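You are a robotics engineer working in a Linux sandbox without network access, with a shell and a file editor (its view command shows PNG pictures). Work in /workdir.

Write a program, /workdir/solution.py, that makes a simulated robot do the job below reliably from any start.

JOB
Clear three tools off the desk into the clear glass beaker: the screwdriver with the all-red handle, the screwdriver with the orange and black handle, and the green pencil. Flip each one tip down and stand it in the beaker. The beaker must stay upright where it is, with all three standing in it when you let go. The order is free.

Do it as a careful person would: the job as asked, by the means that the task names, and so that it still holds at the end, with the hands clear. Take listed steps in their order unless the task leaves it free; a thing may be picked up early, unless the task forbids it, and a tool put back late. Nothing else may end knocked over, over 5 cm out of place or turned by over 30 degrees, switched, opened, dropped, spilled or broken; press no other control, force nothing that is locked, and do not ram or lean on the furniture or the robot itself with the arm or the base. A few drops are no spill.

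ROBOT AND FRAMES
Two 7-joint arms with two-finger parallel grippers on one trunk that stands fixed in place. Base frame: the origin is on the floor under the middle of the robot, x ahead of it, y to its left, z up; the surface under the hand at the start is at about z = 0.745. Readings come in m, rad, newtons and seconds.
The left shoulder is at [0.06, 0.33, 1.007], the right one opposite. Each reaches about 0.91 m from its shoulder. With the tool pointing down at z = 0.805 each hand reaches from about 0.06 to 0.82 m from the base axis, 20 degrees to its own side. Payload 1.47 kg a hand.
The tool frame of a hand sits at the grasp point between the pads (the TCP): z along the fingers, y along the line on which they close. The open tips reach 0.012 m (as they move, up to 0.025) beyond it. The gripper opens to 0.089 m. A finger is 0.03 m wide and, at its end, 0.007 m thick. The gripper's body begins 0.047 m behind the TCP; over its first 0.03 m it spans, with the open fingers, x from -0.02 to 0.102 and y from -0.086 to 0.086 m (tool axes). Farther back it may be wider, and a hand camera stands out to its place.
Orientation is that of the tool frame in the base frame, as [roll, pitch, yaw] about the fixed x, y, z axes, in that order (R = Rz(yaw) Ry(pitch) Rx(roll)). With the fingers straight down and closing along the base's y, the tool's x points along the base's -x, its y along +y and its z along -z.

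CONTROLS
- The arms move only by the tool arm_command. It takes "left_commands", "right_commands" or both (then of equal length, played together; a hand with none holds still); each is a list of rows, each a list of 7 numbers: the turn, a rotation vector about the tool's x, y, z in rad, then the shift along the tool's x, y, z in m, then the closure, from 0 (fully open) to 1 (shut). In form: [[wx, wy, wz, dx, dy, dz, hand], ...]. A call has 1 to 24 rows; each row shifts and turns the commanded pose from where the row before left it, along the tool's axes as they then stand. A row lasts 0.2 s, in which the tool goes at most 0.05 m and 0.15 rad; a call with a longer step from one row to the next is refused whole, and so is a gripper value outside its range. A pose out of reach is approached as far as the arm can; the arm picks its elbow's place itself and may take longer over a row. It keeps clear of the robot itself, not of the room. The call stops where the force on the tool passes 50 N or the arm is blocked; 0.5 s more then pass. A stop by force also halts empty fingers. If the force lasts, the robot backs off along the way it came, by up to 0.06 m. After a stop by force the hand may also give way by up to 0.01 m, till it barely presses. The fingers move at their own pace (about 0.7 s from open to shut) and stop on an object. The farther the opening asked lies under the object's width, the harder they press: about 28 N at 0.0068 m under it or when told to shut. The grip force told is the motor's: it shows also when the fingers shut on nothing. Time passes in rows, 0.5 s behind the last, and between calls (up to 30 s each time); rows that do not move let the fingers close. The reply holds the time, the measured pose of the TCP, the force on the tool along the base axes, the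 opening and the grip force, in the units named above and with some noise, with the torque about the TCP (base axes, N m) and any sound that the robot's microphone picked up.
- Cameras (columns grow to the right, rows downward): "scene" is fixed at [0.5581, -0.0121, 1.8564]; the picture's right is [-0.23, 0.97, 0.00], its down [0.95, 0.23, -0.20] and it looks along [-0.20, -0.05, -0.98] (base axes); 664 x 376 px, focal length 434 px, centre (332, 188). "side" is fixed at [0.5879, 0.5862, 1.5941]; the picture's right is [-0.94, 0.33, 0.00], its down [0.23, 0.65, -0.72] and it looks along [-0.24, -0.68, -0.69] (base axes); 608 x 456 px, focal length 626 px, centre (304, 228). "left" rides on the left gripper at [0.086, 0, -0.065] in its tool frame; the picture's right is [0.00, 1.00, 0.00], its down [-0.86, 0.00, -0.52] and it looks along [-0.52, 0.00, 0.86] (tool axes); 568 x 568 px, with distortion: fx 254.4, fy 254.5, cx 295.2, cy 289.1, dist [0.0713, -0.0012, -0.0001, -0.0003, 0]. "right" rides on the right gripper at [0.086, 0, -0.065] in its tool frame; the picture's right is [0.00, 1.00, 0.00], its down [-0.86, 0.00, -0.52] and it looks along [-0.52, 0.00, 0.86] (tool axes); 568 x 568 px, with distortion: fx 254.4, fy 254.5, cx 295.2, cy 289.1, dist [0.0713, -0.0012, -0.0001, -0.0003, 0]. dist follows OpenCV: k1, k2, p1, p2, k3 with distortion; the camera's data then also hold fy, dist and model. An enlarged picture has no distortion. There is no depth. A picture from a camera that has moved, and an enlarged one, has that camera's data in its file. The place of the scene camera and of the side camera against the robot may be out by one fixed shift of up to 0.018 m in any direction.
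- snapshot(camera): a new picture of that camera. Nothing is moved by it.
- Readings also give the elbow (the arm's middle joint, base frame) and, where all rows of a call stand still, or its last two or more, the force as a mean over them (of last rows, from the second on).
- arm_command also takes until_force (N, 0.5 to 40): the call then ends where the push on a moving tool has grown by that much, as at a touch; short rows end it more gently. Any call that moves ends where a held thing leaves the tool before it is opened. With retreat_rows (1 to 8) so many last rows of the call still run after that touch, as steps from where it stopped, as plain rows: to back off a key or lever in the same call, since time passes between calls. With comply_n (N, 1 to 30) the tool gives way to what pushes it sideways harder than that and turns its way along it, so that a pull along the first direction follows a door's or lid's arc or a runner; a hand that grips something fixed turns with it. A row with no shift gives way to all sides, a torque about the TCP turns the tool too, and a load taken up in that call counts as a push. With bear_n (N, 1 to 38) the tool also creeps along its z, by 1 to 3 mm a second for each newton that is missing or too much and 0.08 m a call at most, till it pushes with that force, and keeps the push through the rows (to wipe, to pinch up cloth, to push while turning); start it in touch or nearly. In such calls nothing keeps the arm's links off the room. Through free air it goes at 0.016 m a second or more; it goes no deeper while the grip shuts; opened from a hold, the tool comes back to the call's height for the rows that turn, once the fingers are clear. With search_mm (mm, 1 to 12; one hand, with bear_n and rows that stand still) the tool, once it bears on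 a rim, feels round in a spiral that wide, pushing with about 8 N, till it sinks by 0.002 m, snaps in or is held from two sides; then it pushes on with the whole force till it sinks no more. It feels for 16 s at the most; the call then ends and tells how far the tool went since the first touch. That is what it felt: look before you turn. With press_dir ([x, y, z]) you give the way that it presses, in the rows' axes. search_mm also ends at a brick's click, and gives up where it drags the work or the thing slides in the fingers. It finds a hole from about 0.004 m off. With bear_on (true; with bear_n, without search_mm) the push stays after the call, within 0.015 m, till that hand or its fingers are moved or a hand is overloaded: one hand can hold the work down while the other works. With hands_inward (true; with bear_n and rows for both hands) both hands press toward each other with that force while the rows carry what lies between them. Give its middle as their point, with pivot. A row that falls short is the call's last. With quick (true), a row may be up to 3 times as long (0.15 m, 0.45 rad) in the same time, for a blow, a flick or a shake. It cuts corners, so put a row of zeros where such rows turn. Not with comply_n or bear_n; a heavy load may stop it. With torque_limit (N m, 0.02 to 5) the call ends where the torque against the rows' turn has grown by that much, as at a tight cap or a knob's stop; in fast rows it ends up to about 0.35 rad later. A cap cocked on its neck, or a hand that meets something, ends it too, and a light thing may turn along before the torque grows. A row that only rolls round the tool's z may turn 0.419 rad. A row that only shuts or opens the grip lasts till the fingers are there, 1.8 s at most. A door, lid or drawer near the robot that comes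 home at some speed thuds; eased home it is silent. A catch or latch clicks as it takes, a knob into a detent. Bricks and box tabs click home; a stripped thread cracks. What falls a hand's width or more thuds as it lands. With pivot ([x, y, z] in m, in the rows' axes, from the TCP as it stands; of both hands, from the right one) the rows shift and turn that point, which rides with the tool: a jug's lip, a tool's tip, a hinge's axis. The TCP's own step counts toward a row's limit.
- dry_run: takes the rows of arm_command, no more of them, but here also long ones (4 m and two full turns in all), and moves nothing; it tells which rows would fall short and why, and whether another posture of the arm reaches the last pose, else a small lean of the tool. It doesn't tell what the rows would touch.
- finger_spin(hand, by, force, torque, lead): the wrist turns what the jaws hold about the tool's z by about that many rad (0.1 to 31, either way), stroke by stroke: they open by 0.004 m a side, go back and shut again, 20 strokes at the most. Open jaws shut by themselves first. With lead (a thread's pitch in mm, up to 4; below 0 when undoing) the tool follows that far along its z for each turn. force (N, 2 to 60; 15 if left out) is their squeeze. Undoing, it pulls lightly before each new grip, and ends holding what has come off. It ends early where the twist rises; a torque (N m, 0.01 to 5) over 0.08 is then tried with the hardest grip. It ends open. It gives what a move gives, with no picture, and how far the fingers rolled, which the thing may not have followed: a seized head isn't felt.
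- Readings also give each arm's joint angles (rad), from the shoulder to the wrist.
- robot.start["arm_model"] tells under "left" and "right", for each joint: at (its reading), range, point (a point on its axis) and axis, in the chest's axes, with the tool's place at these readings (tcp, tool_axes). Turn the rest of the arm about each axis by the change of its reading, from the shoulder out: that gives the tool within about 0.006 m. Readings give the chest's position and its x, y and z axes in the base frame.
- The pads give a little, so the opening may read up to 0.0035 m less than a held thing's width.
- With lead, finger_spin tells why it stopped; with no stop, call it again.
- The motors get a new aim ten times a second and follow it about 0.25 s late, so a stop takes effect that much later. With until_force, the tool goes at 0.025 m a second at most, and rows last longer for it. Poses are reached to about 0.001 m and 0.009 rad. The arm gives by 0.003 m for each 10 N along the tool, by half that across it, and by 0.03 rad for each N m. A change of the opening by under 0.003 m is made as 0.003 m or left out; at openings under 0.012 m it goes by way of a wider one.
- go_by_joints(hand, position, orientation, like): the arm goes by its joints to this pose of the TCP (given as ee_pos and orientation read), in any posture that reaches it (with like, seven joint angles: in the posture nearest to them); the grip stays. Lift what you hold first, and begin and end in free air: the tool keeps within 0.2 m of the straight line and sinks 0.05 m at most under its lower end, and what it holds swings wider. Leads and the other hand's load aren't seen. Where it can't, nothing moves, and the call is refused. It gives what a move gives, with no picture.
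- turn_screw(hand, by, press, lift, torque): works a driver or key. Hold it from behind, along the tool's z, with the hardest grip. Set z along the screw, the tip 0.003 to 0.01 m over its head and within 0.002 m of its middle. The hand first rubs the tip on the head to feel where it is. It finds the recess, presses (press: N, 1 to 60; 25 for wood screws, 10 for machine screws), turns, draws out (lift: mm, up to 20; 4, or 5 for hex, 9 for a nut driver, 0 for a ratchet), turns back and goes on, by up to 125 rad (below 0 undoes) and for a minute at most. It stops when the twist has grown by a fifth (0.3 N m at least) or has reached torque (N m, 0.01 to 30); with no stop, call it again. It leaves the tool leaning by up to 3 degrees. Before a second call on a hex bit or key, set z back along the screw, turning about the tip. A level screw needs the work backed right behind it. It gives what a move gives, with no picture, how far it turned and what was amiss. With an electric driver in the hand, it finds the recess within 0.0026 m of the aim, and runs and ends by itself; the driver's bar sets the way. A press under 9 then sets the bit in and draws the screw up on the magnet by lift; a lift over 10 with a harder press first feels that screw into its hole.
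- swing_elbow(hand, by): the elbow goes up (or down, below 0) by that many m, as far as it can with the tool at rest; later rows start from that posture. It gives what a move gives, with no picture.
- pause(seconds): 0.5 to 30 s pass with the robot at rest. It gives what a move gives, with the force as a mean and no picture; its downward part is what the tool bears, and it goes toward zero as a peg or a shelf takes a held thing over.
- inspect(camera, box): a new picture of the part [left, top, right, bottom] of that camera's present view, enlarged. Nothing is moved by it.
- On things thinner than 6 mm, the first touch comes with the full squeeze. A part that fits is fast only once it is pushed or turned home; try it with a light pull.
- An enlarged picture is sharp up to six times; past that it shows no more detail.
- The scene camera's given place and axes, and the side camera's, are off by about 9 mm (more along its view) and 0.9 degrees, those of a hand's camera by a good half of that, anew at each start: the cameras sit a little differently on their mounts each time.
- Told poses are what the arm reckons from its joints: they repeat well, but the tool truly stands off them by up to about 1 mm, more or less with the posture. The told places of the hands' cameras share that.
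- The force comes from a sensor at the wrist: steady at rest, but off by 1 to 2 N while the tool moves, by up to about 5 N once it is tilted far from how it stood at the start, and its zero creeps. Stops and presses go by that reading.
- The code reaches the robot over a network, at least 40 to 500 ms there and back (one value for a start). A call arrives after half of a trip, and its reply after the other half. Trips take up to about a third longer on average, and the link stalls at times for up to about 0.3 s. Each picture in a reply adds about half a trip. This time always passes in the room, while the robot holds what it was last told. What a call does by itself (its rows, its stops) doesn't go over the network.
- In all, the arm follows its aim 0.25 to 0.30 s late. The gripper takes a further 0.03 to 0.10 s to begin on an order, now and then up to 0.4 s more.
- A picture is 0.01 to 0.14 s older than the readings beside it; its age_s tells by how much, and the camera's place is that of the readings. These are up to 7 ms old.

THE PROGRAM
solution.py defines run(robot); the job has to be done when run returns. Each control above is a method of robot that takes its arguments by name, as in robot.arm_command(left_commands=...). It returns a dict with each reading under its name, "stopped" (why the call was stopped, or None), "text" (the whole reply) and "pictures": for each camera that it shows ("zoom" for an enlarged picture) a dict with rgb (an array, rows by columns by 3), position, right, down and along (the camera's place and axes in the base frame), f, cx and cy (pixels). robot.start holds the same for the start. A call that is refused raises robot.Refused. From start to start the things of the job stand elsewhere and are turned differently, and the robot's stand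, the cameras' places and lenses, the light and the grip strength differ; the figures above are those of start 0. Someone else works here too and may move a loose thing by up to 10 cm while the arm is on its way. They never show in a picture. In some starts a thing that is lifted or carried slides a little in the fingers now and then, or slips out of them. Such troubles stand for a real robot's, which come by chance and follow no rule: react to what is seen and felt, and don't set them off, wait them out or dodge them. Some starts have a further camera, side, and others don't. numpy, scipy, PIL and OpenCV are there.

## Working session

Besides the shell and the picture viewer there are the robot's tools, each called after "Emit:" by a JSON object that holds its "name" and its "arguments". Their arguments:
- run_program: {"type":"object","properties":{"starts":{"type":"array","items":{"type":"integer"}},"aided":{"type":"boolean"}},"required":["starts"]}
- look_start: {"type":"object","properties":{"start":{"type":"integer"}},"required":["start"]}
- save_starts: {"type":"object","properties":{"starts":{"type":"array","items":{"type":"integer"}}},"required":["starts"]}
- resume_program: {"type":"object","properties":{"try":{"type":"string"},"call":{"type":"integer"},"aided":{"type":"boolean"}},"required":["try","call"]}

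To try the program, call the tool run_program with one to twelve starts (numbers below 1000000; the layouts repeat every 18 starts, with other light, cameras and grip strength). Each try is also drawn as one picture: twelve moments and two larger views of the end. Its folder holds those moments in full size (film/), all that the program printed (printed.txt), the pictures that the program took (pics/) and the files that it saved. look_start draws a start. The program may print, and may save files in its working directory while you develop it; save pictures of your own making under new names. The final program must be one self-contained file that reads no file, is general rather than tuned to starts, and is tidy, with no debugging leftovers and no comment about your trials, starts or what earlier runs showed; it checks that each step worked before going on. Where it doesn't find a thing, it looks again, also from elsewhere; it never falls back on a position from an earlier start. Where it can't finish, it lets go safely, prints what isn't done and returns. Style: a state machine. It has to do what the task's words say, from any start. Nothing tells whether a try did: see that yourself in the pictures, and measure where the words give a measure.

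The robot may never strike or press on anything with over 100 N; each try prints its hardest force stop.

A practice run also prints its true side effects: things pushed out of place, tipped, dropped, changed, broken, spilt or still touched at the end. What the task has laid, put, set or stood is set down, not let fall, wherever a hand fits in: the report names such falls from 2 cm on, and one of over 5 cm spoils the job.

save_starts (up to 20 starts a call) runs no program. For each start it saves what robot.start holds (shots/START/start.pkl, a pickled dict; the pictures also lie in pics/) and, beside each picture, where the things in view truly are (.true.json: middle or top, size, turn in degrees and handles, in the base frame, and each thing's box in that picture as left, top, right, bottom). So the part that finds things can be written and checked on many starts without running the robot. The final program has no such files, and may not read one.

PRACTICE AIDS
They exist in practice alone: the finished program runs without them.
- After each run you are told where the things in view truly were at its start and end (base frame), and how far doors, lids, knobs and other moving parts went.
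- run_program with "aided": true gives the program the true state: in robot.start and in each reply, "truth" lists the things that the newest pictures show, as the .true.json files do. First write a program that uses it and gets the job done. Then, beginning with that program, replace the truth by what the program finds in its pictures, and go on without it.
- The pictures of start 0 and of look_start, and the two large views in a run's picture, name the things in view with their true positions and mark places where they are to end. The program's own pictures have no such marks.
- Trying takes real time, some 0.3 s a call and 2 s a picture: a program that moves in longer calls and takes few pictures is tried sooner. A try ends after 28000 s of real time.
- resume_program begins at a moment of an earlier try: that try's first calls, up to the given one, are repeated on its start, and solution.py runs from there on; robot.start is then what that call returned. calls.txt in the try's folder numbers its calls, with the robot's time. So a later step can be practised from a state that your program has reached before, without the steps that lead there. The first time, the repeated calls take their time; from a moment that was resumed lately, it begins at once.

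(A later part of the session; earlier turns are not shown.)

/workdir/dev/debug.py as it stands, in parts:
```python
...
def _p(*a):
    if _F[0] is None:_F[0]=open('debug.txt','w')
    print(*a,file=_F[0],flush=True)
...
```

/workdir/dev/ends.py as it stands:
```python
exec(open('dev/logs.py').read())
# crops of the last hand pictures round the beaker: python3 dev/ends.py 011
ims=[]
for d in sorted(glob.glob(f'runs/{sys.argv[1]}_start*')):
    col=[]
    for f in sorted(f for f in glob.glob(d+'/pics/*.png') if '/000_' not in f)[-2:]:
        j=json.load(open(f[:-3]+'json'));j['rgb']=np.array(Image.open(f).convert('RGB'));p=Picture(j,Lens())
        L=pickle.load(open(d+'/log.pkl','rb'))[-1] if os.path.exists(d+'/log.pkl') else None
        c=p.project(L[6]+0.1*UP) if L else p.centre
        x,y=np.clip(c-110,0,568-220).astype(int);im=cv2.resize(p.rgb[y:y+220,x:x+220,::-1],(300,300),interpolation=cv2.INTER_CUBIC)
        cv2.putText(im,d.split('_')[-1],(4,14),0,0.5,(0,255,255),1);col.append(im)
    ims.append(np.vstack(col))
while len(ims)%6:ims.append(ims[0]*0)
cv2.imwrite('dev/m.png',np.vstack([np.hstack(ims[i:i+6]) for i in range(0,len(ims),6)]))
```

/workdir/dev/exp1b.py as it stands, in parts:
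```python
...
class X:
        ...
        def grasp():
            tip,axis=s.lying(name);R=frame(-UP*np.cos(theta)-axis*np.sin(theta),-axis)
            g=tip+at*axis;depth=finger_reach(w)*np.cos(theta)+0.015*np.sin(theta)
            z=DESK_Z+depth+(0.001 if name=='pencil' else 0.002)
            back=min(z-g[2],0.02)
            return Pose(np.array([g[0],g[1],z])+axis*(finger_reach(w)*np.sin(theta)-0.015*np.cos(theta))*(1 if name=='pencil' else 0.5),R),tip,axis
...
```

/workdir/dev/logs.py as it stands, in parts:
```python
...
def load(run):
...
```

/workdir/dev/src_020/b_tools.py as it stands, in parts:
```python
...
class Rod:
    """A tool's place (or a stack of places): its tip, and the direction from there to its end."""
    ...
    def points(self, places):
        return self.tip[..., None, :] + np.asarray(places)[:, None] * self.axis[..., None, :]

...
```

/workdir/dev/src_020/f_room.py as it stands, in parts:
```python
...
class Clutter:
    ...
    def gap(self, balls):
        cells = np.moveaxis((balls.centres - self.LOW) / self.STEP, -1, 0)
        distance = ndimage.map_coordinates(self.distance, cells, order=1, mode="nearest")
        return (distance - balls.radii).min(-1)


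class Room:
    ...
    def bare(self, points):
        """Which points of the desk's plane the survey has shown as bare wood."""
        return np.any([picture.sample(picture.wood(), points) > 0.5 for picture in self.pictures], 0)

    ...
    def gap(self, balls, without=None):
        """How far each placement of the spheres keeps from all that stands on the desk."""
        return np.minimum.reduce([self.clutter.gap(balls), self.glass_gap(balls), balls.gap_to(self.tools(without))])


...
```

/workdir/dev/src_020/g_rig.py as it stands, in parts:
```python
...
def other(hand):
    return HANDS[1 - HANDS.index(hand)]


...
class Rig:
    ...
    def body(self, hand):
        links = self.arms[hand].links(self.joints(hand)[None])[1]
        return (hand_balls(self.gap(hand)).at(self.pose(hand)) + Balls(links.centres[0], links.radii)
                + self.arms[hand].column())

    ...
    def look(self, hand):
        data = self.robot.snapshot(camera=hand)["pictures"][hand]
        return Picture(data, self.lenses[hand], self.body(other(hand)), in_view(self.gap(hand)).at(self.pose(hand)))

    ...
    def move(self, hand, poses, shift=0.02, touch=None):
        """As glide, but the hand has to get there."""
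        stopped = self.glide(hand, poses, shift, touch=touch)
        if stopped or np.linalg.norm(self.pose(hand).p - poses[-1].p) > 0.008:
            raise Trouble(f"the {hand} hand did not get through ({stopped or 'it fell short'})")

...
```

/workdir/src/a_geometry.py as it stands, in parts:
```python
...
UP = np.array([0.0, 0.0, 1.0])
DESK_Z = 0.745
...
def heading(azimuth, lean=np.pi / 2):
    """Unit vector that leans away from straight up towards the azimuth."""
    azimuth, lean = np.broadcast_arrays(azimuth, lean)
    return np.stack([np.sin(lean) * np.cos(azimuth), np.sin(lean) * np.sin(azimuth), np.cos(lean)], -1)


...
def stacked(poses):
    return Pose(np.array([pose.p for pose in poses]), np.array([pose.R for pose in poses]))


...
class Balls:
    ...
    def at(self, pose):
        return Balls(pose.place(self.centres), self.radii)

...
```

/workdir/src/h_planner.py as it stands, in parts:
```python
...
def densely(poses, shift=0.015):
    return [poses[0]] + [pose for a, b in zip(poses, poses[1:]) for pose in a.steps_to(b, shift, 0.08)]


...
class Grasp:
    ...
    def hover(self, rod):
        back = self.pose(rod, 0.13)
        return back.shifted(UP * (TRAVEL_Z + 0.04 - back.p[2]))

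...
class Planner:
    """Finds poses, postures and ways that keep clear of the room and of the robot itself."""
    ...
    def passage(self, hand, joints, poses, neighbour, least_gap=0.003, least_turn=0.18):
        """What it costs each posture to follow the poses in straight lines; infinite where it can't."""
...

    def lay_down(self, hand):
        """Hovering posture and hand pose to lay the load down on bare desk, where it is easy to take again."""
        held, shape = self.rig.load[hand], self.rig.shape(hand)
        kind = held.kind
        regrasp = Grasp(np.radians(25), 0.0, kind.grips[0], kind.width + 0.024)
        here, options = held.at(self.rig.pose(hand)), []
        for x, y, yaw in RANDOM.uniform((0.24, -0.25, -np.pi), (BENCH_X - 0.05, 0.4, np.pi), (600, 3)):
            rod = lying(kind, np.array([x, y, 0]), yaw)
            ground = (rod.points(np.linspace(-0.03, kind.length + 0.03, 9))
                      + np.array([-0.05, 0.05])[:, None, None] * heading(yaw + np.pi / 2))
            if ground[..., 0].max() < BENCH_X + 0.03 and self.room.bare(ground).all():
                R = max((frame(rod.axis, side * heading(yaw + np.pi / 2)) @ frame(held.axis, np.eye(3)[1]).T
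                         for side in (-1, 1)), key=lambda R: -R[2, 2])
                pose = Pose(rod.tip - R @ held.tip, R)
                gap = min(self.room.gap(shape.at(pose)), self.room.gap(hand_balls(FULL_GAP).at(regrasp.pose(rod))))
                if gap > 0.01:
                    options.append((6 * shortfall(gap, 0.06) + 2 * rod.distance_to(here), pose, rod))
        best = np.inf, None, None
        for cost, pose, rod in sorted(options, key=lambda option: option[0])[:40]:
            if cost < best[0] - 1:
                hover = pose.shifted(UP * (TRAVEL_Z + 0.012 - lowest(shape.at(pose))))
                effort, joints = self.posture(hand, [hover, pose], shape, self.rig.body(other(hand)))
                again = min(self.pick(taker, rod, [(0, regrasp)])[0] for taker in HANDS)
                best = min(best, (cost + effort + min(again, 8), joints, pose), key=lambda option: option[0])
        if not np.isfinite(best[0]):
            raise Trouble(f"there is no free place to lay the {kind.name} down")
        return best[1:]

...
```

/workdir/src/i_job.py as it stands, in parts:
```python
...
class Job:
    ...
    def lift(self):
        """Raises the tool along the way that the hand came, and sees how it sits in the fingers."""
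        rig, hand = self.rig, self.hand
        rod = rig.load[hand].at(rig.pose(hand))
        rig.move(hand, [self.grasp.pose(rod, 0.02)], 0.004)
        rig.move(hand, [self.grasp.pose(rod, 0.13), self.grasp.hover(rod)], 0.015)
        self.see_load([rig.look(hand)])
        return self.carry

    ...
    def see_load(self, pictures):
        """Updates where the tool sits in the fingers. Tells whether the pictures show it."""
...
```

```bash
cd /workdir; cp -r src dev/src_v2 && python3 - <<'E'
p='src/h_planner.py';s=open(p).read()
old='''    def lay_down(self, hand):
'''
new='''    def lift(self, hand, grasp):
        """The way up with the tool just taken. One that lay by the desk's edge is drawn in before it goes high."""
        pose, shape, joints = self.rig.pose(hand), self.rig.shape(hand), self.rig.joints(hand)
        rod, around = self.rig.load[hand].at(pose), heading(np.arange(0, 2 * np.pi, np.pi / 6))
        ground = rod.points(np.linspace(0, rod.kind.length, 5))[:, None] * [1, 1, 0] + DESK_Z * UP + 0.08 * around
        shifts = [0 * UP, *(0.05 * around), *(0.08 * around), *(0.11 * around)]
        for shift in sorted(shifts, key=lambda by: 1.5 * np.linalg.norm(by) - self.room.bare(ground + by).mean()):
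            moved = Rod(rod.kind, rod.tip + shift, rod.axis)
            way = [grasp.pose(rod, 0.03), grasp.pose(moved, 0.045), grasp.pose(moved, 0.13), grasp.hover(moved)]
            if not shift.any() or (self.room.gap(shape.at(stacked(densely(way)))).min() > 0.015 and np.isfinite(
                    self.passage(hand, joints[None], [pose, *way], self.rig.body(other(hand)))[0])):
                return way

    def lay_down(self, hand):
'''
assert s.count(old)==1
open(p,'w').write(s.replace(old,new))
p='src/i_job.py';s=open(p).read()
old=s[s.index('        """Raises the tool along the way'):s.index('        self.see_load([rig.look(hand)])\n        return self.carry')]
new='''        """Raises the tool and sees how it sits in the fingers."""
        rig, hand = self.rig, self.hand
        way = self.planner.lift(hand, self.grasp)
        rig.move(hand, way[:1], 0.004)
        rig.move(hand, way[1:], 0.015)
'''
open(p,'w').write(s.replace(old,new))
E
cat >> dev/debug.py <<'E'
_lift=Planner.lift
def _li(pl,hand,grasp):
    t0=time.process_time();w=_lift(pl,hand,grasp);_p('    lift from',pl.rig.pose(hand).p.round(3),'shift',(w[1].p-w[0].p).round(3),'cpu %.1f'%(time.process_time()-t0));return w
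Planner.lift=_li
E
awk 'length>120' src/*.py; dev/build.sh debug; cat dev/sum.sh; sed -n 1,60p src/d_camera.py
```

```text
1965 solution.py
#!/bin/bash
# short digest of runs: dev/sum.sh 010
cd /workdir
for d in runs/$1_start*; do echo "== $d"; grep -h "TROUBLE\|!!\|text:\|watch False\|^\[survey\|^\[set_aside\|^\[finish\|^\[give\|carries" $d/debug.txt | cut -c1-150 | sed 's/calls //'; tail -2 $d/printed.txt | cut -c1-200; done


# ------------------------------------------------------------------ pictures

TINT_UNIT = 64


def blurred(image, blur):
    return cv2.GaussianBlur(image, (0, 0), blur) if blur else image


def smoothstep(value, low, high):
    return np.clip((value - low) / (high - low), 0, 1)


class Lens:
    """What is learnt about one camera: how it sits on its mount and how it renders the desk's colour."""

    def __init__(self):
        self.offset = np.zeros(6)
        self.wood = np.array([0.24, 0.38, 5.27], np.float32)


class Picture:
    """An image with its camera's data, and the robot's body as it stood at that time."""

    def __init__(self, data, lens, body=NO_BALLS, own=NO_BALLS):
        self.rgb = np.asarray(data["rgb"])[..., :3]
        self.lens, self.body, self.own = lens, body, own
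        self.told = Pose(np.array(data["position"], float),
                         Rotation.from_matrix(np.array([data["right"], data["down"], data["along"]]).T).as_matrix())
        self.focal = np.array([data["f"], data.get("fy", data["f"])], float)
        self.centre = np.array([data["cx"], data["cy"]], float) - 0.5
        self.radial = np.asarray(data["dist"], float)[:2] if "dist" in data else np.zeros(2)
        self.size = np.array(self.rgb.shape[1::-1])
        self.offset = np.zeros(6)    # by which the arm stood off its reading, where that is known
        self.maps = {}

    def camera(self):
        offset = self.lens.offset + self.offset
        return Pose(self.told.p + self.told.R @ offset[:3], self.told.R @ Rotation.from_rotvec(offset[3:]).as_matrix())

    def stretch(self, flat):
        square = np.minimum((flat ** 2).sum(-1, keepdims=True), 9)
        return 1 + square * (self.radial[0] + square * self.radial[1])

    def project(self, points):
        camera = self.camera()
        local = (points - camera.p) @ camera.R
        flat = local[..., :2] / np.maximum(local[..., 2:], 1e-4)
        return self.centre + self.focal * flat * self.stretch(flat)

    def rays(self, pixels):
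        flat = seen = (pixels - self.centre) / self.focal
        for _ in range(6):
            flat = seen / self.stretch(flat)
        camera = self.camera()
        return camera.p, np.concatenate([flat, np.ones_like(flat[..., :1])], -1) @ camera.R.T

    def on_plane(self, pixels, height):
```

Emit:
{"name": "run_program", "arguments": {"starts": [141,140,132,130,135,144], "aided": true}}

```text
start 141: the program ran to its end; ended at 483 s after 271 calls; force stops 0; side effects: none; picture: runs/028_start141/film.png
truly, at the start (base frame, m): insulated screwdriver middle [0.678, -0.185, 0.755], turned 103.0 degrees; glass beaker middle [0.408, -0.041, 0.8], turned -10.0 degrees; cross screwdriver middle [0.252, -0.014, 0.76], turned 136.0 degrees; pencil middle [0.31, -0.261, 0.749], turned 55.0 degrees; fuse cap middle [0.544, -0.45, 0.896], turned -91.0 degrees; amplifier power switch middle [0.539, -0.507, 0.886], turned to -18.0 degrees (shut -18.0, open 18.0); amplifier standby switch middle [0.538, -0.534, 0.892], turned to 18.0 degrees (shut -18.0, open 18.0); rectifier valve middle [0.587, -0.347, 0.833], turned -91.0 degrees; speaker plug middle [0.478, 0.13, 0.752], turned -177.0 degrees; power valve middle [0.586, -0.413, 0.831], turned -91.0 degrees; dummy load middle [0.558, 0.21, 0.781], turned -90.0 degrees; note pad middle [0.738, 0.022, 0.857], turned -121.0 degrees; speaker lead middle [0.524, -0.015, 0.748]; power valve middle [0.584, -0.483, 0.831], turned -91.0 degrees; amplifier cord middle [0.611, -0.028, 0.768]; valve shield middle [0.582, -0.567, 0.836], turned -91.0 degrees
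truly, at the end (base frame, m): insulated screwdriver middle [0.405, -0.056, 0.843], turned 58.0 degrees; glass beaker middle [0.408, -0.041, 0.8], turned -10.0 degrees; cross screwdriver middle [0.399, -0.032, 0.85], turned -60.0 degrees; pencil middle [0.423, -0.041, 0.83], turned 167.0 degrees; amplifier standby switch middle [0.538, -0.534, 0.892], turned to 18.0 degrees (shut -18.0, open 18.0); amplifier power switch middle [0.539, -0.507, 0.886], turned to -18.0 degrees (shut -18.0, open 18.0); fuse cap middle [0.544, -0.45, 0.896], turned -91.0 degrees; right power valve retainer middle [0.57, -0.474, 0.857], turned to -0.0 degrees (shut 0.0, open 14.0); spare preamp valve middle [0.535, 0.545, 0.798], turned -90.0 degrees; valve shield middle [0.582, -0.567, 0.836], turned -91.0 degrees; power valve middle [0.584, -0.483, 0.831], turned -91.0 degrees; valve shield middle [0.581, -0.613, 0.836], turned -91.0 degrees; valve rack middle [0.515, 0.6, 0.756], turned -90.0 degrees; power valve middle [0.586, -0.413, 0.831], turned -91.0 degrees; valve shield middle [0.58, -0.658, 0.836], turned -91.0 degrees; amplifier chassis middle [0.636, -0.581, 0.858], turned -91.0 degrees
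truly, parts that move: amplifier power switch turns from -18 (shut) to 18 (open) degrees: -18 at the start, -18 to -18 on the way, -18 at the end; amplifier standby switch turns from -18 (shut) to 18 (open) degrees: 18 at the start, 18 to 18 on the way, 18 at the end; bench outlet switch turns from -12 (shut) to 12 (open) degrees: -12 at the start, -12 to -12 on the way, -12 at the end; reverb knob turns from -140 (shut) to 140 (open) degrees: -50 at the start, -50 to -50 on the way, -50 at the end; bass knob turns from -140 (shut) to 140 (open) degrees: -50 at the start, -50 to -50 on the way, -50 at the end; rectifier retainer turns from 0 (shut) to 14 (open) degrees: -0 at the start, -0 to -0 on the way, -0 at the end; left power valve retainer turns from 0 (shut) to 14 (open) degrees: -0 at the start, -0 to -0 on the way, -0 at the end; right power valve retainer turns from 0 (shut) to 14 (open) degrees: -0 at the start, -0 to -0 on the way, -0 at the end
insert: the way into the beaker is not as it was
All three tools stand tip down in the beaker.

start 140: the program ran to its end; ended at 782 s after 428 calls; force stops 0; side effects: none; picture: runs/028_start140/film.png
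truly, at the start (base frame, m): insulated screwdriver middle [0.678, -0.185, 0.755], turned 103.0 degrees; glass beaker middle [0.341, -0.009, 0.8], turned 85.0 degrees; cross screwdriver middle [0.245, 0.26, 0.76], turned -61.0 degrees; pencil middle [0.229, -0.234, 0.749], turned -81.0 degrees; fuse cap middle [0.544, -0.45, 0.896], turned -91.0 degrees; rectifier valve middle [0.587, -0.347, 0.833], turned -91.0 degrees; speaker plug middle [0.478, 0.13, 0.752], turned -177.0 degrees; dummy load middle [0.558, 0.21, 0.781], turned -90.0 degrees; amplifier power switch middle [0.539, -0.507, 0.886], turned to -18.0 degrees (shut -18.0, open 18.0)
truly, at the end (base frame, m): insulated screwdriver middle [0.341, -0.025, 0.843], turned 62.0 degrees; glass beaker middle [0.341, -0.009, 0.8], turned 85.0 degrees; cross screwdriver middle [0.329, 0.002, 0.848], turned -74.0 degrees; pencil middle [0.356, -0.005, 0.83], turned 174.0 degrees; amplifier standby switch middle [0.538, -0.534, 0.892], turned to 18.0 degrees (shut -18.0, open 18.0); amplifier power switch middle [0.539, -0.507, 0.886], turned to -18.0 degrees (shut -18.0, open 18.0); fuse cap middle [0.544, -0.45, 0.896], turned -91.0 degrees; right power valve retainer middle [0.57, -0.474, 0.857], turned to -0.0 degrees (shut 0.0, open 14.0); spare preamp valve middle [0.535, 0.545, 0.798], turned -90.0 degrees; spare rectifier valve middle [0.53, 0.66, 0.815], turned -90.0 degrees; valve shield middle [0.582, -0.567, 0.836], turned -91.0 degrees; power valve middle [0.584, -0.483, 0.831], turned -91.0 degrees; valve shield middle [0.581, -0.613, 0.836], turned -91.0 degrees; power valve middle [0.586, -0.413, 0.831], turned -91.0 degrees; valve rack middle [0.515, 0.6, 0.756], turned -90.0 degrees; spare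 power valve middle [0.53, 0.72, 0.817], turned -90.0 degrees
truly, parts that move: amplifier power switch turns from -18 (shut) to 18 (open) degrees: -18 at the start, -18 to -18 on the way, -18 at the end; amplifier standby switch turns from -18 (shut) to 18 (open) degrees: 18 at the start, 18 to 18 on the way, 18 at the end; bench outlet switch turns from -12 (shut) to 12 (open) degrees: -12 at the start, -12 to -12 on the way, -12 at the end; reverb knob turns from -140 (shut) to 140 (open) degrees: -50 at the start, -50 to -50 on the way, -50 at the end; rectifier retainer turns from 0 (shut) to 14 (open) degrees: -0 at the start, -0 to -0 on the way, -0 at the end; left power valve retainer turns from 0 (shut) to 14 (open) degrees: -0 at the start, -0 to -0 on the way, -0 at the end; test button slides from 0 (shut) to 2 (open) mm: -0 at the start, -0 to -0 on the way, -0 at the end; right power valve retainer turns from 0 (shut) to 14 (open) degrees: -0 at the start, -0 to -0 on the way, -0 at the end
take: the orange and black screwdriver is not seen under the hand
lift: the left hand did not get through (stopped in row 6 (left hand): the held thing left the tool; the commanded pose is now the measured one)
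The orange and black screwdriver has slipped out of the fingers.
lift: the left hand did not get through (stopped in row 9 (left hand): the held thing left the tool; the commanded pose is now the measured one)
The orange and black screwdriver has slipped out of the fingers.
lift: the left hand did not get through (stopped in row 4 (left hand): the held thing left the tool; the commanded pose is now the measured one)
The orange and black screwdriver has slipped out of the fingers.
All three tools stand tip down in the beaker.

start 132: the program ran to its end; ended at 371 s after 223 calls; force stops 0; side effects: none; picture: runs/028_start132/film.png
truly, at the start (base frame, m): insulated screwdriver middle [0.678, -0.235, 0.755], turned 103.0 degrees; glass beaker middle [0.396, 0.131, 0.8], turned -20.0 degrees; cross screwdriver middle [0.279, -0.001, 0.76], turned 94.0 degrees; pencil middle [0.302, -0.233, 0.749], turned 163.0 degrees; speaker plug middle [0.478, 0.08, 0.752], turned -177.0 degrees; dummy load middle [0.558, 0.16, 0.781], turned -90.0 degrees; speaker lead middle [0.524, -0.065, 0.748]; amplifier cord middle [0.611, -0.078, 0.768]; note pad middle [0.738, -0.028, 0.857], turned -121.0 degrees
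truly, at the end (base frame, m): insulated screwdriver middle [0.392, 0.115, 0.843], turned 64.0 degrees; glass beaker middle [0.396, 0.131, 0.8], turned -20.0 degrees; cross screwdriver middle [0.389, 0.14, 0.85], turned -59.0 degrees; pencil middle [0.411, 0.134, 0.83], turned 172.0 degrees; fuse cap middle [0.544, -0.5, 0.896], turned -91.0 degrees; amplifier standby switch middle [0.538, -0.584, 0.892], turned to 18.0 degrees (shut -18.0, open 18.0); amplifier power switch middle [0.539, -0.557, 0.886], turned to -18.0 degrees (shut -18.0, open 18.0); right power valve retainer middle [0.57, -0.524, 0.857], turned to -0.0 degrees (shut 0.0, open 14.0); left power valve retainer middle [0.572, -0.454, 0.857], turned to -0.0 degrees (shut 0.0, open 14.0); spare rectifier valve middle [0.53, 0.61, 0.815], turned -90.0 degrees; spare preamp valve middle [0.535, 0.495, 0.798], turned -90.0 degrees; spare power valve middle [0.53, 0.67, 0.817], turned -90.0 degrees; power valve middle [0.584, -0.533, 0.831], turned -91.0 degrees; power valve middle [0.586, -0.463, 0.831], turned -91.0 degrees; valve shield middle [0.582, -0.617, 0.836], turned -91.0 degrees; valve rack middle [0.515, 0.55, 0.756], turned -90.0 degrees
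truly, parts that move: amplifier standby switch turns from -18 (shut) to 18 (open) degrees: 18 at the start, 18 to 18 on the way, 18 at the end; amplifier power switch turns from -18 (shut) to 18 (open) degrees: -18 at the start, -18 to -18 on the way, -18 at the end; bench outlet switch turns from -12 (shut) to 12 (open) degrees: -12 at the start, -12 to -12 on the way, -12 at the end; test button slides from 0 (shut) to 2 (open) mm: -0 at the start, -0 to -0 on the way, -0 at the end; reverb knob turns from -140 (shut) to 140 (open) degrees: -50 at the start, -50 to -50 on the way, -50 at the end; rectifier retainer turns from 0 (shut) to 14 (open) degrees: -0 at the start, -0 to -0 on the way, -0 at the end; left power valve retainer turns from 0 (shut) to 14 (open) degrees: -0 at the start, -0 to -0 on the way, -0 at the end; right power valve retainer turns from 0 (shut) to 14 (open) degrees: -0 at the start, -0 to -0 on the way, -0 at the end
All three tools stand tip down in the beaker.

start 130: the program ran to its end; ended at 456 s after 282 calls; force stops 0; side effects: none; picture: runs/028_start130/film.png
truly, at the start (base frame, m): insulated screwdriver middle [0.678, -0.185, 0.755], turned 103.0 degrees; glass beaker middle [0.414, -0.23, 0.8], turned 135.0 degrees; cross screwdriver middle [0.393, 0.023, 0.76], turned -119.0 degrees; pencil middle [0.235, -0.147, 0.749], turned 48.0 degrees; fuse cap middle [0.544, -0.45, 0.896], turned -91.0 degrees; speaker plug middle [0.478, 0.13, 0.752], turned -177.0 degrees; rectifier retainer middle [0.573, -0.338, 0.857], turned to -0.0 degrees (shut 0.0, open 14.0); speaker lead middle [0.524, -0.015, 0.748]; amplifier power switch middle [0.539, -0.507, 0.886], turned to -18.0 degrees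 (shut -18.0, open 18.0); amplifier standby switch middle [0.538, -0.534, 0.892], turned to 18.0 degrees (shut -18.0, open 18.0); rectifier valve middle [0.587, -0.347, 0.833], turned -91.0 degrees; amplifier cord middle [0.611, -0.028, 0.768]; dummy load middle [0.558, 0.21, 0.781], turned -90.0 degrees; power valve middle [0.586, -0.413, 0.831], turned -91.0 degrees; note pad middle [0.738, 0.022, 0.857], turned -121.0 degrees; power valve middle [0.584, -0.483, 0.831], turned -91.0 degrees
truly, at the end (base frame, m): insulated screwdriver middle [0.397, -0.227, 0.845], turned -32.0 degrees; glass beaker middle [0.414, -0.23, 0.8], turned 135.0 degrees; cross screwdriver middle [0.418, -0.213, 0.848], turned -70.0 degrees; pencil middle [0.429, -0.224, 0.831], turned 174.0 degrees; amplifier standby switch middle [0.538, -0.534, 0.892], turned to 18.0 degrees (shut -18.0, open 18.0); amplifier power switch middle [0.539, -0.507, 0.886], turned to -18.0 degrees (shut -18.0, open 18.0); fuse cap middle [0.544, -0.45, 0.896], turned -91.0 degrees; right power valve retainer middle [0.57, -0.474, 0.857], turned to -0.0 degrees (shut 0.0, open 14.0); spare preamp valve middle [0.535, 0.545, 0.798], turned -90.0 degrees; spare rectifier valve middle [0.53, 0.66, 0.815], turned -90.0 degrees; valve shield middle [0.582, -0.567, 0.836], turned -91.0 degrees; power valve middle [0.584, -0.483, 0.831], turned -91.0 degrees; valve shield middle [0.581, -0.613, 0.836], turned -91.0 degrees; power valve middle [0.586, -0.413, 0.831], turned -91.0 degrees; valve rack middle [0.515, 0.6, 0.756], turned -90.0 degrees; valve shield middle [0.58, -0.658, 0.836], turned -91.0 degrees
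truly, parts that move: rectifier retainer turns from 0 (shut) to 14 (open) degrees: -0 at the start, -0 to -0 on the way, -0 at the end; amplifier power switch turns from -18 (shut) to 18 (open) degrees: -18 at the start, -18 to -18 on the way, -18 at the end; amplifier standby switch turns from -18 (shut) to 18 (open) degrees: 18 at the start, 18 to 18 on the way, 18 at the end; bench outlet switch turns from -12 (shut) to 12 (open) degrees: -12 at the start, -12 to -12 on the way, -12 at the end; test button slides from 0 (shut) to 2 (open) mm: -0 at the start, -0 to -0 on the way, -0 at the end; reverb knob turns from -140 (shut) to 140 (open) degrees: -50 at the start, -50 to -50 on the way, -50 at the end; bass knob turns from -140 (shut) to 140 (open) degrees: -50 at the start, -50 to -50 on the way, -50 at the end; left power valve retainer turns from 0 (shut) to 14 (open) degrees: -0 at the start, -0 to -0 on the way, -0 at the end
take: the green pencil is not seen under the hand
All three tools stand tip down in the beaker.

start 135: the program ran to its end; ended at 521 s after 273 calls; force stops 0; side effects: none; picture: runs/028_start135/film.png
truly, at the start (base frame, m): insulated screwdriver middle [0.678, -0.135, 0.755], turned 103.0 degrees; glass beaker middle [0.401, 0.097, 0.8], turned -46.0 degrees; cross screwdriver middle [0.263, 0.178, 0.76], turned 94.0 degrees; pencil middle [0.293, -0.164, 0.749], turned 6.0 degrees; fuse cap middle [0.544, -0.4, 0.896], turned -91.0 degrees; rectifier valve middle [0.587, -0.297, 0.833], turned -91.0 degrees; power valve middle [0.586, -0.363, 0.831], turned -91.0 degrees; amplifier power switch middle [0.539, -0.457, 0.886], turned to -18.0 degrees (shut -18.0, open 18.0); speaker plug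 middle [0.478, 0.18, 0.752], turned -177.0 degrees; pine block middle [0.651, -0.265, 0.815], turned -94.0 degrees
truly, at the end (base frame, m): insulated screwdriver middle [0.401, 0.081, 0.842], turned -71.0 degrees; glass beaker middle [0.401, 0.097, 0.8], turned -46.0 degrees; cross screwdriver middle [0.387, 0.099, 0.851], turned -44.0 degrees; pencil middle [0.416, 0.103, 0.831], turned 179.0 degrees; amplifier standby switch middle [0.538, -0.484, 0.892], turned to 18.0 degrees (shut -18.0, open 18.0); amplifier power switch middle [0.539, -0.457, 0.886], turned to -18.0 degrees (shut -18.0, open 18.0); fuse cap middle [0.544, -0.4, 0.896], turned -91.0 degrees; spare preamp valve middle [0.535, 0.595, 0.798], turned -90.0 degrees; valve shield middle [0.582, -0.517, 0.836], turned -91.0 degrees; valve shield middle [0.581, -0.563, 0.836], turned -91.0 degrees; valve shield middle [0.58, -0.608, 0.836], turned -91.0 degrees; power valve middle [0.584, -0.433, 0.831], turned -91.0 degrees; spare rectifier valve middle [0.53, 0.71, 0.815], turned -90.0 degrees; amplifier chassis middle [0.636, -0.531, 0.858], turned -91.0 degrees; valve rack middle [0.515, 0.65, 0.756], turned -90.0 degrees; valve shield middle [0.578, -0.694, 0.836], turned -91.0 degrees
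truly, parts that move: amplifier power switch turns from -18 (shut) to 18 (open) degrees: -18 at the start, -18 to -18 on the way, -18 at the end; amplifier standby switch turns from -18 (shut) to 18 (open) degrees: 18 at the start, 18 to 18 on the way, 18 at the end; bench outlet switch turns from -12 (shut) to 12 (open) degrees: -12 at the start, -12 to -12 on the way, -12 at the end; reverb knob turns from -140 (shut) to 140 (open) degrees: -50 at the start, -50 to -50 on the way, -50 at the end; bass knob turns from -140 (shut) to 140 (open) degrees: -50 at the start, -50 to -50 on the way, -50 at the end; rectifier retainer turns from 0 (shut) to 14 (open) degrees: -0 at the start, -0 to -0 on the way, -0 at the end; left power valve retainer turns from 0 (shut) to 14 (open) degrees: -0 at the start, -0 to -0 on the way, -0 at the end; right power valve retainer turns from 0 (shut) to 14 (open) degrees: -0 at the start, -0 to -0 on the way, -0 at the end
take: the green pencil is not seen under the hand
All three tools stand tip down in the beaker.

start 144: the program ran to its end; ended at 624 s after 313 calls; force stops 0; side effects: none; picture: runs/028_start144/film.png
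truly, at the start (base frame, m): insulated screwdriver middle [0.678, -0.235, 0.755], turned 103.0 degrees; glass beaker middle [0.395, -0.194, 0.8], turned -78.0 degrees; cross screwdriver middle [0.375, 0.113, 0.76], turned -135.0 degrees; pencil middle [0.263, -0.079, 0.749], turned 136.0 degrees; rectifier retainer middle [0.573, -0.388, 0.857], turned to -0.0 degrees (shut 0.0, open 14.0); fuse cap middle [0.544, -0.5, 0.896], turned -91.0 degrees; rectifier valve middle [0.587, -0.397, 0.833], turned -91.0 degrees; amplifier power switch middle [0.539, -0.557, 0.886], turned to -18.0 degrees (shut -18.0, open 18.0); power valve middle [0.586, -0.463, 0.831], turned -91.0 degrees; amplifier standby switch middle [0.538, -0.584, 0.892], turned to 18.0 degrees (shut -18.0, open 18.0); pine block middle [0.651, -0.365, 0.815], turned -94.0 degrees; speaker plug middle [0.478, 0.08, 0.752], turned -177.0 degrees; power valve middle [0.584, -0.533, 0.831], turned -91.0 degrees; dummy load middle [0.558, 0.16, 0.781], turned -90.0 degrees; speaker lead middle [0.524, -0.065, 0.748]
truly, at the end (base frame, m): insulated screwdriver middle [0.38, -0.195, 0.842], turned -129.0 degrees; glass beaker middle [0.395, -0.194, 0.8], turned -78.0 degrees; cross screwdriver middle [0.397, -0.174, 0.847], turned -75.0 degrees; pencil middle [0.39, -0.215, 0.835], turned 93.0 degrees; fuse cap middle [0.544, -0.5, 0.896], turned -91.0 degrees; amplifier standby switch middle [0.538, -0.584, 0.892], turned to 18.0 degrees (shut -18.0, open 18.0); amplifier power switch middle [0.539, -0.557, 0.886], turned to -18.0 degrees (shut -18.0, open 18.0); right power valve retainer middle [0.57, -0.524, 0.857], turned to -0.0 degrees (shut 0.0, open 14.0); spare rectifier valve middle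 [0.53, 0.61, 0.815], turned -90.0 degrees; spare preamp valve middle [0.535, 0.495, 0.798], turned -90.0 degrees; spare power valve middle [0.53, 0.67, 0.817], turned -90.0 degrees; power valve middle [0.584, -0.533, 0.831], turned -91.0 degrees; power valve middle [0.586, -0.463, 0.831], turned -91.0 degrees; valve shield middle [0.582, -0.617, 0.836], turned -91.0 degrees; valve rack middle [0.515, 0.55, 0.756], turned -90.0 degrees; rectifier valve middle [0.587, -0.397, 0.833], turned -91.0 degrees
truly, parts that move: rectifier retainer turns from 0 (shut) to 14 (open) degrees: -0 at the start, -0 to -0 on the way, -0 at the end; amplifier power switch turns from -18 (shut) to 18 (open) degrees: -18 at the start, -18 to -18 on the way, -18 at the end; amplifier standby switch turns from -18 (shut) to 18 (open) degrees: 18 at the start, 18 to 18 on the way, 18 at the end; bench outlet switch turns from -12 (shut) to 12 (open) degrees: -12 at the start, -12 to -12 on the way, -12 at the end; test button slides from 0 (shut) to 2 (open) mm: -0 at the start, -0 to -0 on the way, -0 at the end; reverb knob turns from -140 (shut) to 140 (open) degrees: -50 at the start, -50 to -50 on the way, -50 at the end; bass knob turns from -140 (shut) to 140 (open) degrees: -50 at the start, -50 to -50 on the way, -50 at the end; treble knob turns from -140 (shut) to 140 (open) degrees: -50 at the start, -50 to -50 on the way, -50 at the end
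aim: there is no free way for the right arm
All three tools stand tip down in the beaker.
```

```bash
cd /workdir; for s in 141 140 132 130 135 144; do echo == $s; grep -h "lift from\|TROUBLE\|!!\|text:\|again None\|watch False\|carries" runs/028_start$s/debug.txt | cut -c1-190; done; cat dev/logs.py
```

```text
== 141
    gre right [20.  0.] 0.14 0.031 1 gap 0.0451 carries 0
    lift from [ 0.276 -0.312  0.774] shift [0.04  0.069 0.015] cpu 0.0
   !! refused go_by_joints it found no way there; nothing moved
   !! refused go_by_joints it found no way there; nothing moved
   !! refused go_by_joints it found no way there; nothing moved
    ora right [15.  0.] 0.152 0.057 1 gap 0.0153 carries 0
    lift from [ 0.294 -0.055  0.775] shift [0.    0.    0.015] cpu 0.1
   !! swing right True off 0.19 [ 0.13 -0.32  0.25  2.37 -0.62  0.62  1.4 ] [ 0.52 -0.06 -0.15  2.03 -0.18  0.71 -0.09] [ 0.33 -0.05  0.03  2.03 -0.17  0.72 -0.1 ]
    red right [-10.  -4.] 0.135 0.047 -1 gap 0.0126 carries 3
    lift from [ 0.643 -0.191  0.778] shift [-0.     0.001  0.015] cpu 0.0
    red left [30.  0.] 0.15 0.047 1 gap 0.0453 carries 0
    lift from [0.372 0.226 0.775] shift [0.    0.    0.015] cpu 0.0
   !! refused go_by_joints it found no way there; nothing moved
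   !! swing left True off 0.09 [-0.08 -0.42  0.05  2.35  0.51  1.43 -2.05] [ 0.21  0.09  0.08  1.6   0.62  1.76 -0.35] [ 0.13  0.1   0.18  1.6   0.61  1.75 -0.35]
    watch False [0.1314 0.0007 0.1014] [-0.86   -0.0047 -0.5102] red err [-0.5  0.2  0.4] lean 11 az -132 (true tilt 11 foot 0.868) beaker err [ 0.  -1.8] marks [0.7  0.74] [0.46, 0.0]
   TROUBLE insert Trouble('the way into the beaker is not as it was')
   !! dry left hand would fall short: row 4 (row 4: the arm is stretched; short by 0.021 m and 0.0 rad; no clear posture reaches the last pose from here; it does with the tool turned by [-0.
== 140
    gre left [20.  0.] 0.14 0.031 1 gap 0.0451 carries 0
    lift from [ 0.22  -0.172  0.774] shift [0.095 0.055 0.015] cpu 0.1
    ora left [-30.   0.] 0.155 0.057 1 gap 0.0399 carries 3
    again None None
   TROUBLE take Trouble('the orange and black screwdriver is not seen under the hand')
    ora left [30.  0.] 0.16 0.057 1 gap 0.0468 carries 0
    lift from [0.25  0.356 0.775] shift [0.043 0.025 0.015] cpu 0.0
   TROUBLE lift Trouble('the left hand did not get through (stopped in row 6 (left hand): the held thing left the tool; the commanded pose is now the measured one)')
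    ora left [30. -4.] 0.16 0.057 1 gap 0.0467 carries 0
   !! swing left True off 0.08 [-0.44 -0.67 -0.19  2.23 -0.12  1.57 -2.17] [-1.04 -0.82  0.23  2.59  0.62  1.65 -2.01] [-0.96 -0.81  0.17  2.59  0.58  1.62 -1.97]
    lift from [0.288 0.378 0.779] shift [0.001 0.    0.015] cpu 0.0
   TROUBLE lift Trouble('the left hand did not get through (stopped in row 9 (left hand): the held thing left the tool; the commanded pose is now the measured one)')
    ora left [30. -4.] 0.16 0.057 1 gap 0.0467 carries 0
    lift from [0.24  0.379 0.778] shift [ 0.044 -0.025  0.015] cpu 0.1
   TROUBLE lift Trouble('the left hand did not get through (stopped in row 4 (left hand): the held thing left the tool; the commanded pose is now the measured one)')
    ora left [-30.  -4.] 0.155 0.057 -1 gap 0.0467 carries 3
    lift from [0.202 0.297 0.779] shift [0.111 0.001 0.015] cpu 0.1
    ora left [35.  0.] 0.152 0.057 1 gap 0.0452 carries 0
    lift from [0.34  0.355 0.775] shift [0.    0.    0.015] cpu 0.0
   !! swing left True off 0.11 [-0.28 -0.41 -0.17  2.34  0.4   1.6  -2.3 ] [0.32 0.05 0.07 1.62 0.67 2.07 0.63] [0.22 0.05 0.18 1.61 0.66 2.06 0.64]
   !! swing right True off 0.14 [ 0.11 -0.32  0.27  2.37 -0.62  0.62  1.4 ] [ 0.46 -0.06 -0.09  2.03 -0.18  0.71 -0.09] [ 0.32 -0.06  0.04  2.03 -0.17  0.72 -0.1 ]
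    red right [10. -4.] 0.115 0.037 1 gap 0.0121 carries 3
    lift from [ 0.654 -0.188  0.778] shift [-0.     0.001  0.015] cpu 0.0
    red left [30.  0.] 0.15 0.047 1 gap 0.0453 carries 0
    lift from [0.375 0.223 0.776] shift [0.    0.    0.015] cpu 0.0
== 132
    gre right [15.  0.] 0.14 0.031 1 gap 0.0283 carries 0
    lift from [ 0.358 -0.251  0.773] shift [0.043 0.025 0.015] cpu 0.0
   !! swing right True off 0.13 [ 0.52 -0.24 -0.02  1.94 -0.2   1.21 -2.34] [ 0.84  0.14  0.21  1.7  -1.    0.98 -1.65] [ 0.72  0.15  0.34  1.69 -1.02  1.   -1.65]
    ora right [30.  0.] 0.16 0.057 1 gap 0.0468 carries 0
    lift from [ 0.284 -0.075  0.775] shift [0.    0.    0.015] cpu 0.0
   !! swing right True off 0.16 [ 0.47 -0.1   0.18  1.9   0.18  1.05  1.11] [ 0.04  0.09  0.09  1.78 -0.18  0.97  0.75] [ 0.19  0.1  -0.07  1.78 -0.15  0.97  0.73]
    red right [-10.   0.] 0.115 0.037 -1 gap 0.0145 carries 3
    lift from [ 0.662 -0.24   0.773] shift [0.    0.    0.015] cpu 0.0
    red right [30.  0.] 0.15 0.047 1 gap 0.0453 carries 0
    lift from [ 0.338 -0.148  0.775] shift [0.    0.    0.015] cpu 0.0
== 130
    gre left [0. 0.] 0.09 0.031 1 gap 0.0447 carries 3
    again None None
   TROUBLE take Trouble('the green pencil is not seen under the hand')
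    gre right [10.  0.] 0.14 0.031 1 gap 0.0456 carries 0
    lift from [ 0.243 -0.232  0.773] shift [0.043 0.025 0.015] cpu 0.1
   !! refused go_by_joints it found no way there; nothing moved
   !! refused go_by_joints it found no way there; nothing moved
   !! refused go_by_joints it found no way there; nothing moved
    ora left [25.  0.] 0.152 0.057 1 gap 0.0211 carries 0
   !! swing left True off 0.11 [ 0.2   0.55  0.21  1.44  1.05  1.53 -1.94] [-0.11 -0.11  0.48  2.04  0.5   1.3  -1.89] [-0.   -0.1   0.38  2.05  0.49  1.29 -1.88]
    lift from [0.426 0.078 0.774] shift [0.    0.    0.015] cpu 0.0
    red right [10. -4.] 0.115 0.037 1 gap 0.0131 carries 3
    lift from [ 0.651 -0.191  0.775] shift [-0.     0.001  0.015] cpu 0.0
    red right [25.  0.] 0.15 0.047 1 gap 0.0464 carries 0
    lift from [0.302 0.013 0.775] shift [0.    0.    0.015] cpu 0.0
== 135
    gre left [10.  0.] 0.14 0.031 1 gap 0.0456 carries 0
    again None None
   TROUBLE take Trouble('the green pencil is not seen under the hand')
    gre left [0. 0.] 0.09 0.031 1 gap 0.0447 carries 3
    lift from [ 0.287 -0.233  0.77 ] shift [0.095 0.055 0.015] cpu 0.0
    gre left [20.  0.] 0.14 0.031 1 gap 0.0451 carries 0
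    lift from [ 0.26  -0.128  0.775] shift [0.    0.    0.015] cpu 0.0
    ora left [25.  0.] 0.16 0.057 1 gap 0.0208 carries 0
    lift from [0.267 0.108 0.776] shift [0.025 0.043 0.015] cpu 0.0
   !! swing left True off 0.13 [ 0.35 -0.17  0.11  1.66  0.3   2.    1.34] [0.11 0.14 0.11 1.43 0.64 1.99 1.09] [ 0.23  0.14 -0.02  1.42  0.66  2.    1.08]
   !! swing right True off 0.10 [ 0.27 -0.38  0.02  2.53  0.54  0.28 -0.7 ] [ 0.13  0.09  0.49  1.87 -0.65  0.94  0.87] [ 0.22  0.09  0.38  1.87 -0.64  0.94  0.86]
    red right [15. -4.] 0.14 0.032 1 gap 0.0050 carries 0
    lift from [ 0.624 -0.146  0.776] shift [-0.     0.001  0.015] cpu 0.0
== 144
    gre right [10.  0.] 0.13 0.031 1 gap 0.0086 carries 0
    lift from [ 0.296 -0.114  0.772] shift [0.05  0.    0.015] cpu 0.0
   !! refused go_by_joints it found no way there; nothing moved
   !! refused go_by_joints it found no way there; nothing moved
   !! dry right hand would fall short: row 8 (row 8: the arm would meet the robot's body; short by 0.029 m and 0.0 rad; another posture of the arm reaches the last pose)
   !! refused go_by_joints it found no way there; nothing moved
   !! refused go_by_joints it found no way there; nothing moved
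    ora left [15.  0.] 0.16 0.057 1 gap 0.0239 carries 0
    lift from [0.423 0.16  0.774] shift [0.    0.    0.015] cpu 0.0
   !! swing left True off 0.09 [0.17 0.31 0.27 1.79 1.27 1.53 0.78] [0.39 0.09 0.18 1.94 0.85 1.12 0.65] [0.3  0.09 0.27 1.94 0.85 1.11 0.65]
    red right [-10.  -4.] 0.115 0.047 -1 gap 0.0161 carries 3
    lift from [ 0.662 -0.239  0.778] shift [-0.     0.001  0.015] cpu 0.0
    red left [30.  0.] 0.15 0.047 1 gap 0.0453 carries 0
    lift from [0.347 0.207 0.775] shift [0.    0.    0.015] cpu 0.0
   TROUBLE aim Trouble('there is no free way for the right arm')
   !! swing right True off 0.23 [ 0.21 -0.32  0.22  2.09  0.62  1.26 -1.28] [ 1.04  0.03 -0.6   1.87  0.02  0.66 -0.03] [ 0.8   0.03 -0.36  1.87  0.01  0.67 -0.03]
   !! swing left True off 0.09 [ 0.18  0.25  1.4   2.04 -1.48  1.91 -1.76] [ 0.18  0.85  1.81  1.97 -2.03  1.75 -1.71] [ 0.16  0.75  1.77  1.96 -1.96  1.68 -1.68]
exec(open('dev/common.py').read())
from PIL import Image
KN={k.name:k for k in KINDS}
def un(x):
    if isinstance(x,(tuple,list)) and x and isinstance(x[0],str) and x[0]=='rod':return Rod(KN[x[1]],x[2],x[3])
    if isinstance(x,(tuple,list)) and x and isinstance(x[0],str) and x[0]=='pose':return Pose(x[1],x[2])
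    if isinstance(x,dict):return {KN.get(k,k):un(v) for k,v in x.items()}
    if isinstance(x,list):return [un(v) for v in x]
    return x
def load(run):
    L=pickle.load(open(f'runs/{run}/log.pkl','rb'));files=sorted(f for f in glob.glob(f'runs/{run}/pics/*.png') if '/000_' not in f and 'zoom' not in f)
    lens={h:Lens() for h in HANDS};out=[]
    for e,f in zip(L,files):
        n,meta,hand,T,fresh,hands,beaker,ly,st=e[:9];assert hand in f,(f,hand)
        d=json.load(open(f[:-3]+'json'));d['rgb']=np.array(Image.open(f).convert('RGB'))
        lens[hand].offset,lens[hand].wood=meta[1],meta[2]
        p=Picture(d,lens[hand],Balls(meta[3],meta[4]),Balls(meta[5],meta[6]))
        p.n,p.hand,p.T,p.fresh,p.hands,p.beaker,p.lying,p.standing,p.file=n,hand,T,fresh,un(hands),beaker,un(ly),un(st),f
        p.state=e[9] if len(e)>9 else None
        out.append(p)
    return out
def outline(p,rod,zoom=2,box=None):
    im=cv2.resize(p.rgb,None,fx=zoom,fy=zoom,interpolation=cv2.INTER_CUBIC)[...,::-1].copy()
    pl=np.arange(0,rod.kind.length+1e-4,0.002);c=rod.points(pl);v=p.camera().p-c;a=unit(np.cross(rod.axis,v));r=rod.kind.radius(pl)[:,None]
    for s in (-1,1):
        for q in (p.project(c+s*r*a)+.5)*zoom-.5:cv2.circle(im,tuple(np.round(q*8).astype(int)),6,(255,255,0),-1,cv2.LINE_AA,3)
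    for b in rod.kind.bands:
        for pp in b[:2]:
            cc=rod.points([pp])[0];ac=unit(np.cross(rod.axis,p.camera().p-cc));f=np.cross(ac,rod.axis);t=np.linspace(-1.57,1.57,13)[:,None]
            for q in (p.project(cc+rod.kind.radius(pp)*(np.cos(t)*f+np.sin(t)*ac))+.5)*zoom-.5:cv2.circle(im,tuple(np.round(q*8).astype(int)),6,(255,0,255),-1,cv2.LINE_AA,3)
    if box is not None:
        m=p.project(rod.points([box[0]]))[0]*zoom;w,h=box[1:];x=int(np.clip(m[0]-w/2,0,im.shape[1]-w));y=int(np.clip(m[1]-h/2,0,im.shape[0]-h));im=im[y:y+h,x:x+w]
    return im
```

```bash
cd /workdir; cat > dev/t58.py <<'E'
exec(open('dev/logs.py').read())
for run in sys.argv[1:]:
    P=load(run);print('==',run);last={}
    for p in P:
        for n in ('pencil','cross screwdriver','insulated screwdriver','glass beaker'):
            if n in p.T and n in p.fresh:
                c=np.array(p.T[n]['centre'])
                if n in last and np.linalg.norm(c-last[n])>0.004 and c[2]<0.81 and last[n][2]<0.81:print(p.n,p.state,n,last[n],c)
                last[n]=c
E
python3 dev/t58.py 028_start140 028_start130 028_start135; python3 dev/ends.py 028
```

```text
== 028_start140
90 take cross screwdriver [0.245 0.26  0.76 ] [0.287 0.294 0.76 ]
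142 survey cross screwdriver [0.287 0.294 0.76 ] [0.323 0.314 0.761]
184 survey cross screwdriver [0.323 0.314 0.761] [0.27  0.313 0.755]
233 survey cross screwdriver [0.27  0.313 0.755] [0.232 0.268 0.757]
== 028_start130
42 take pencil [ 0.235 -0.147  0.749] [ 0.284 -0.188  0.749]
== 028_start135
42 take pencil [ 0.293 -0.164  0.749] [ 0.288 -0.235  0.749]
```

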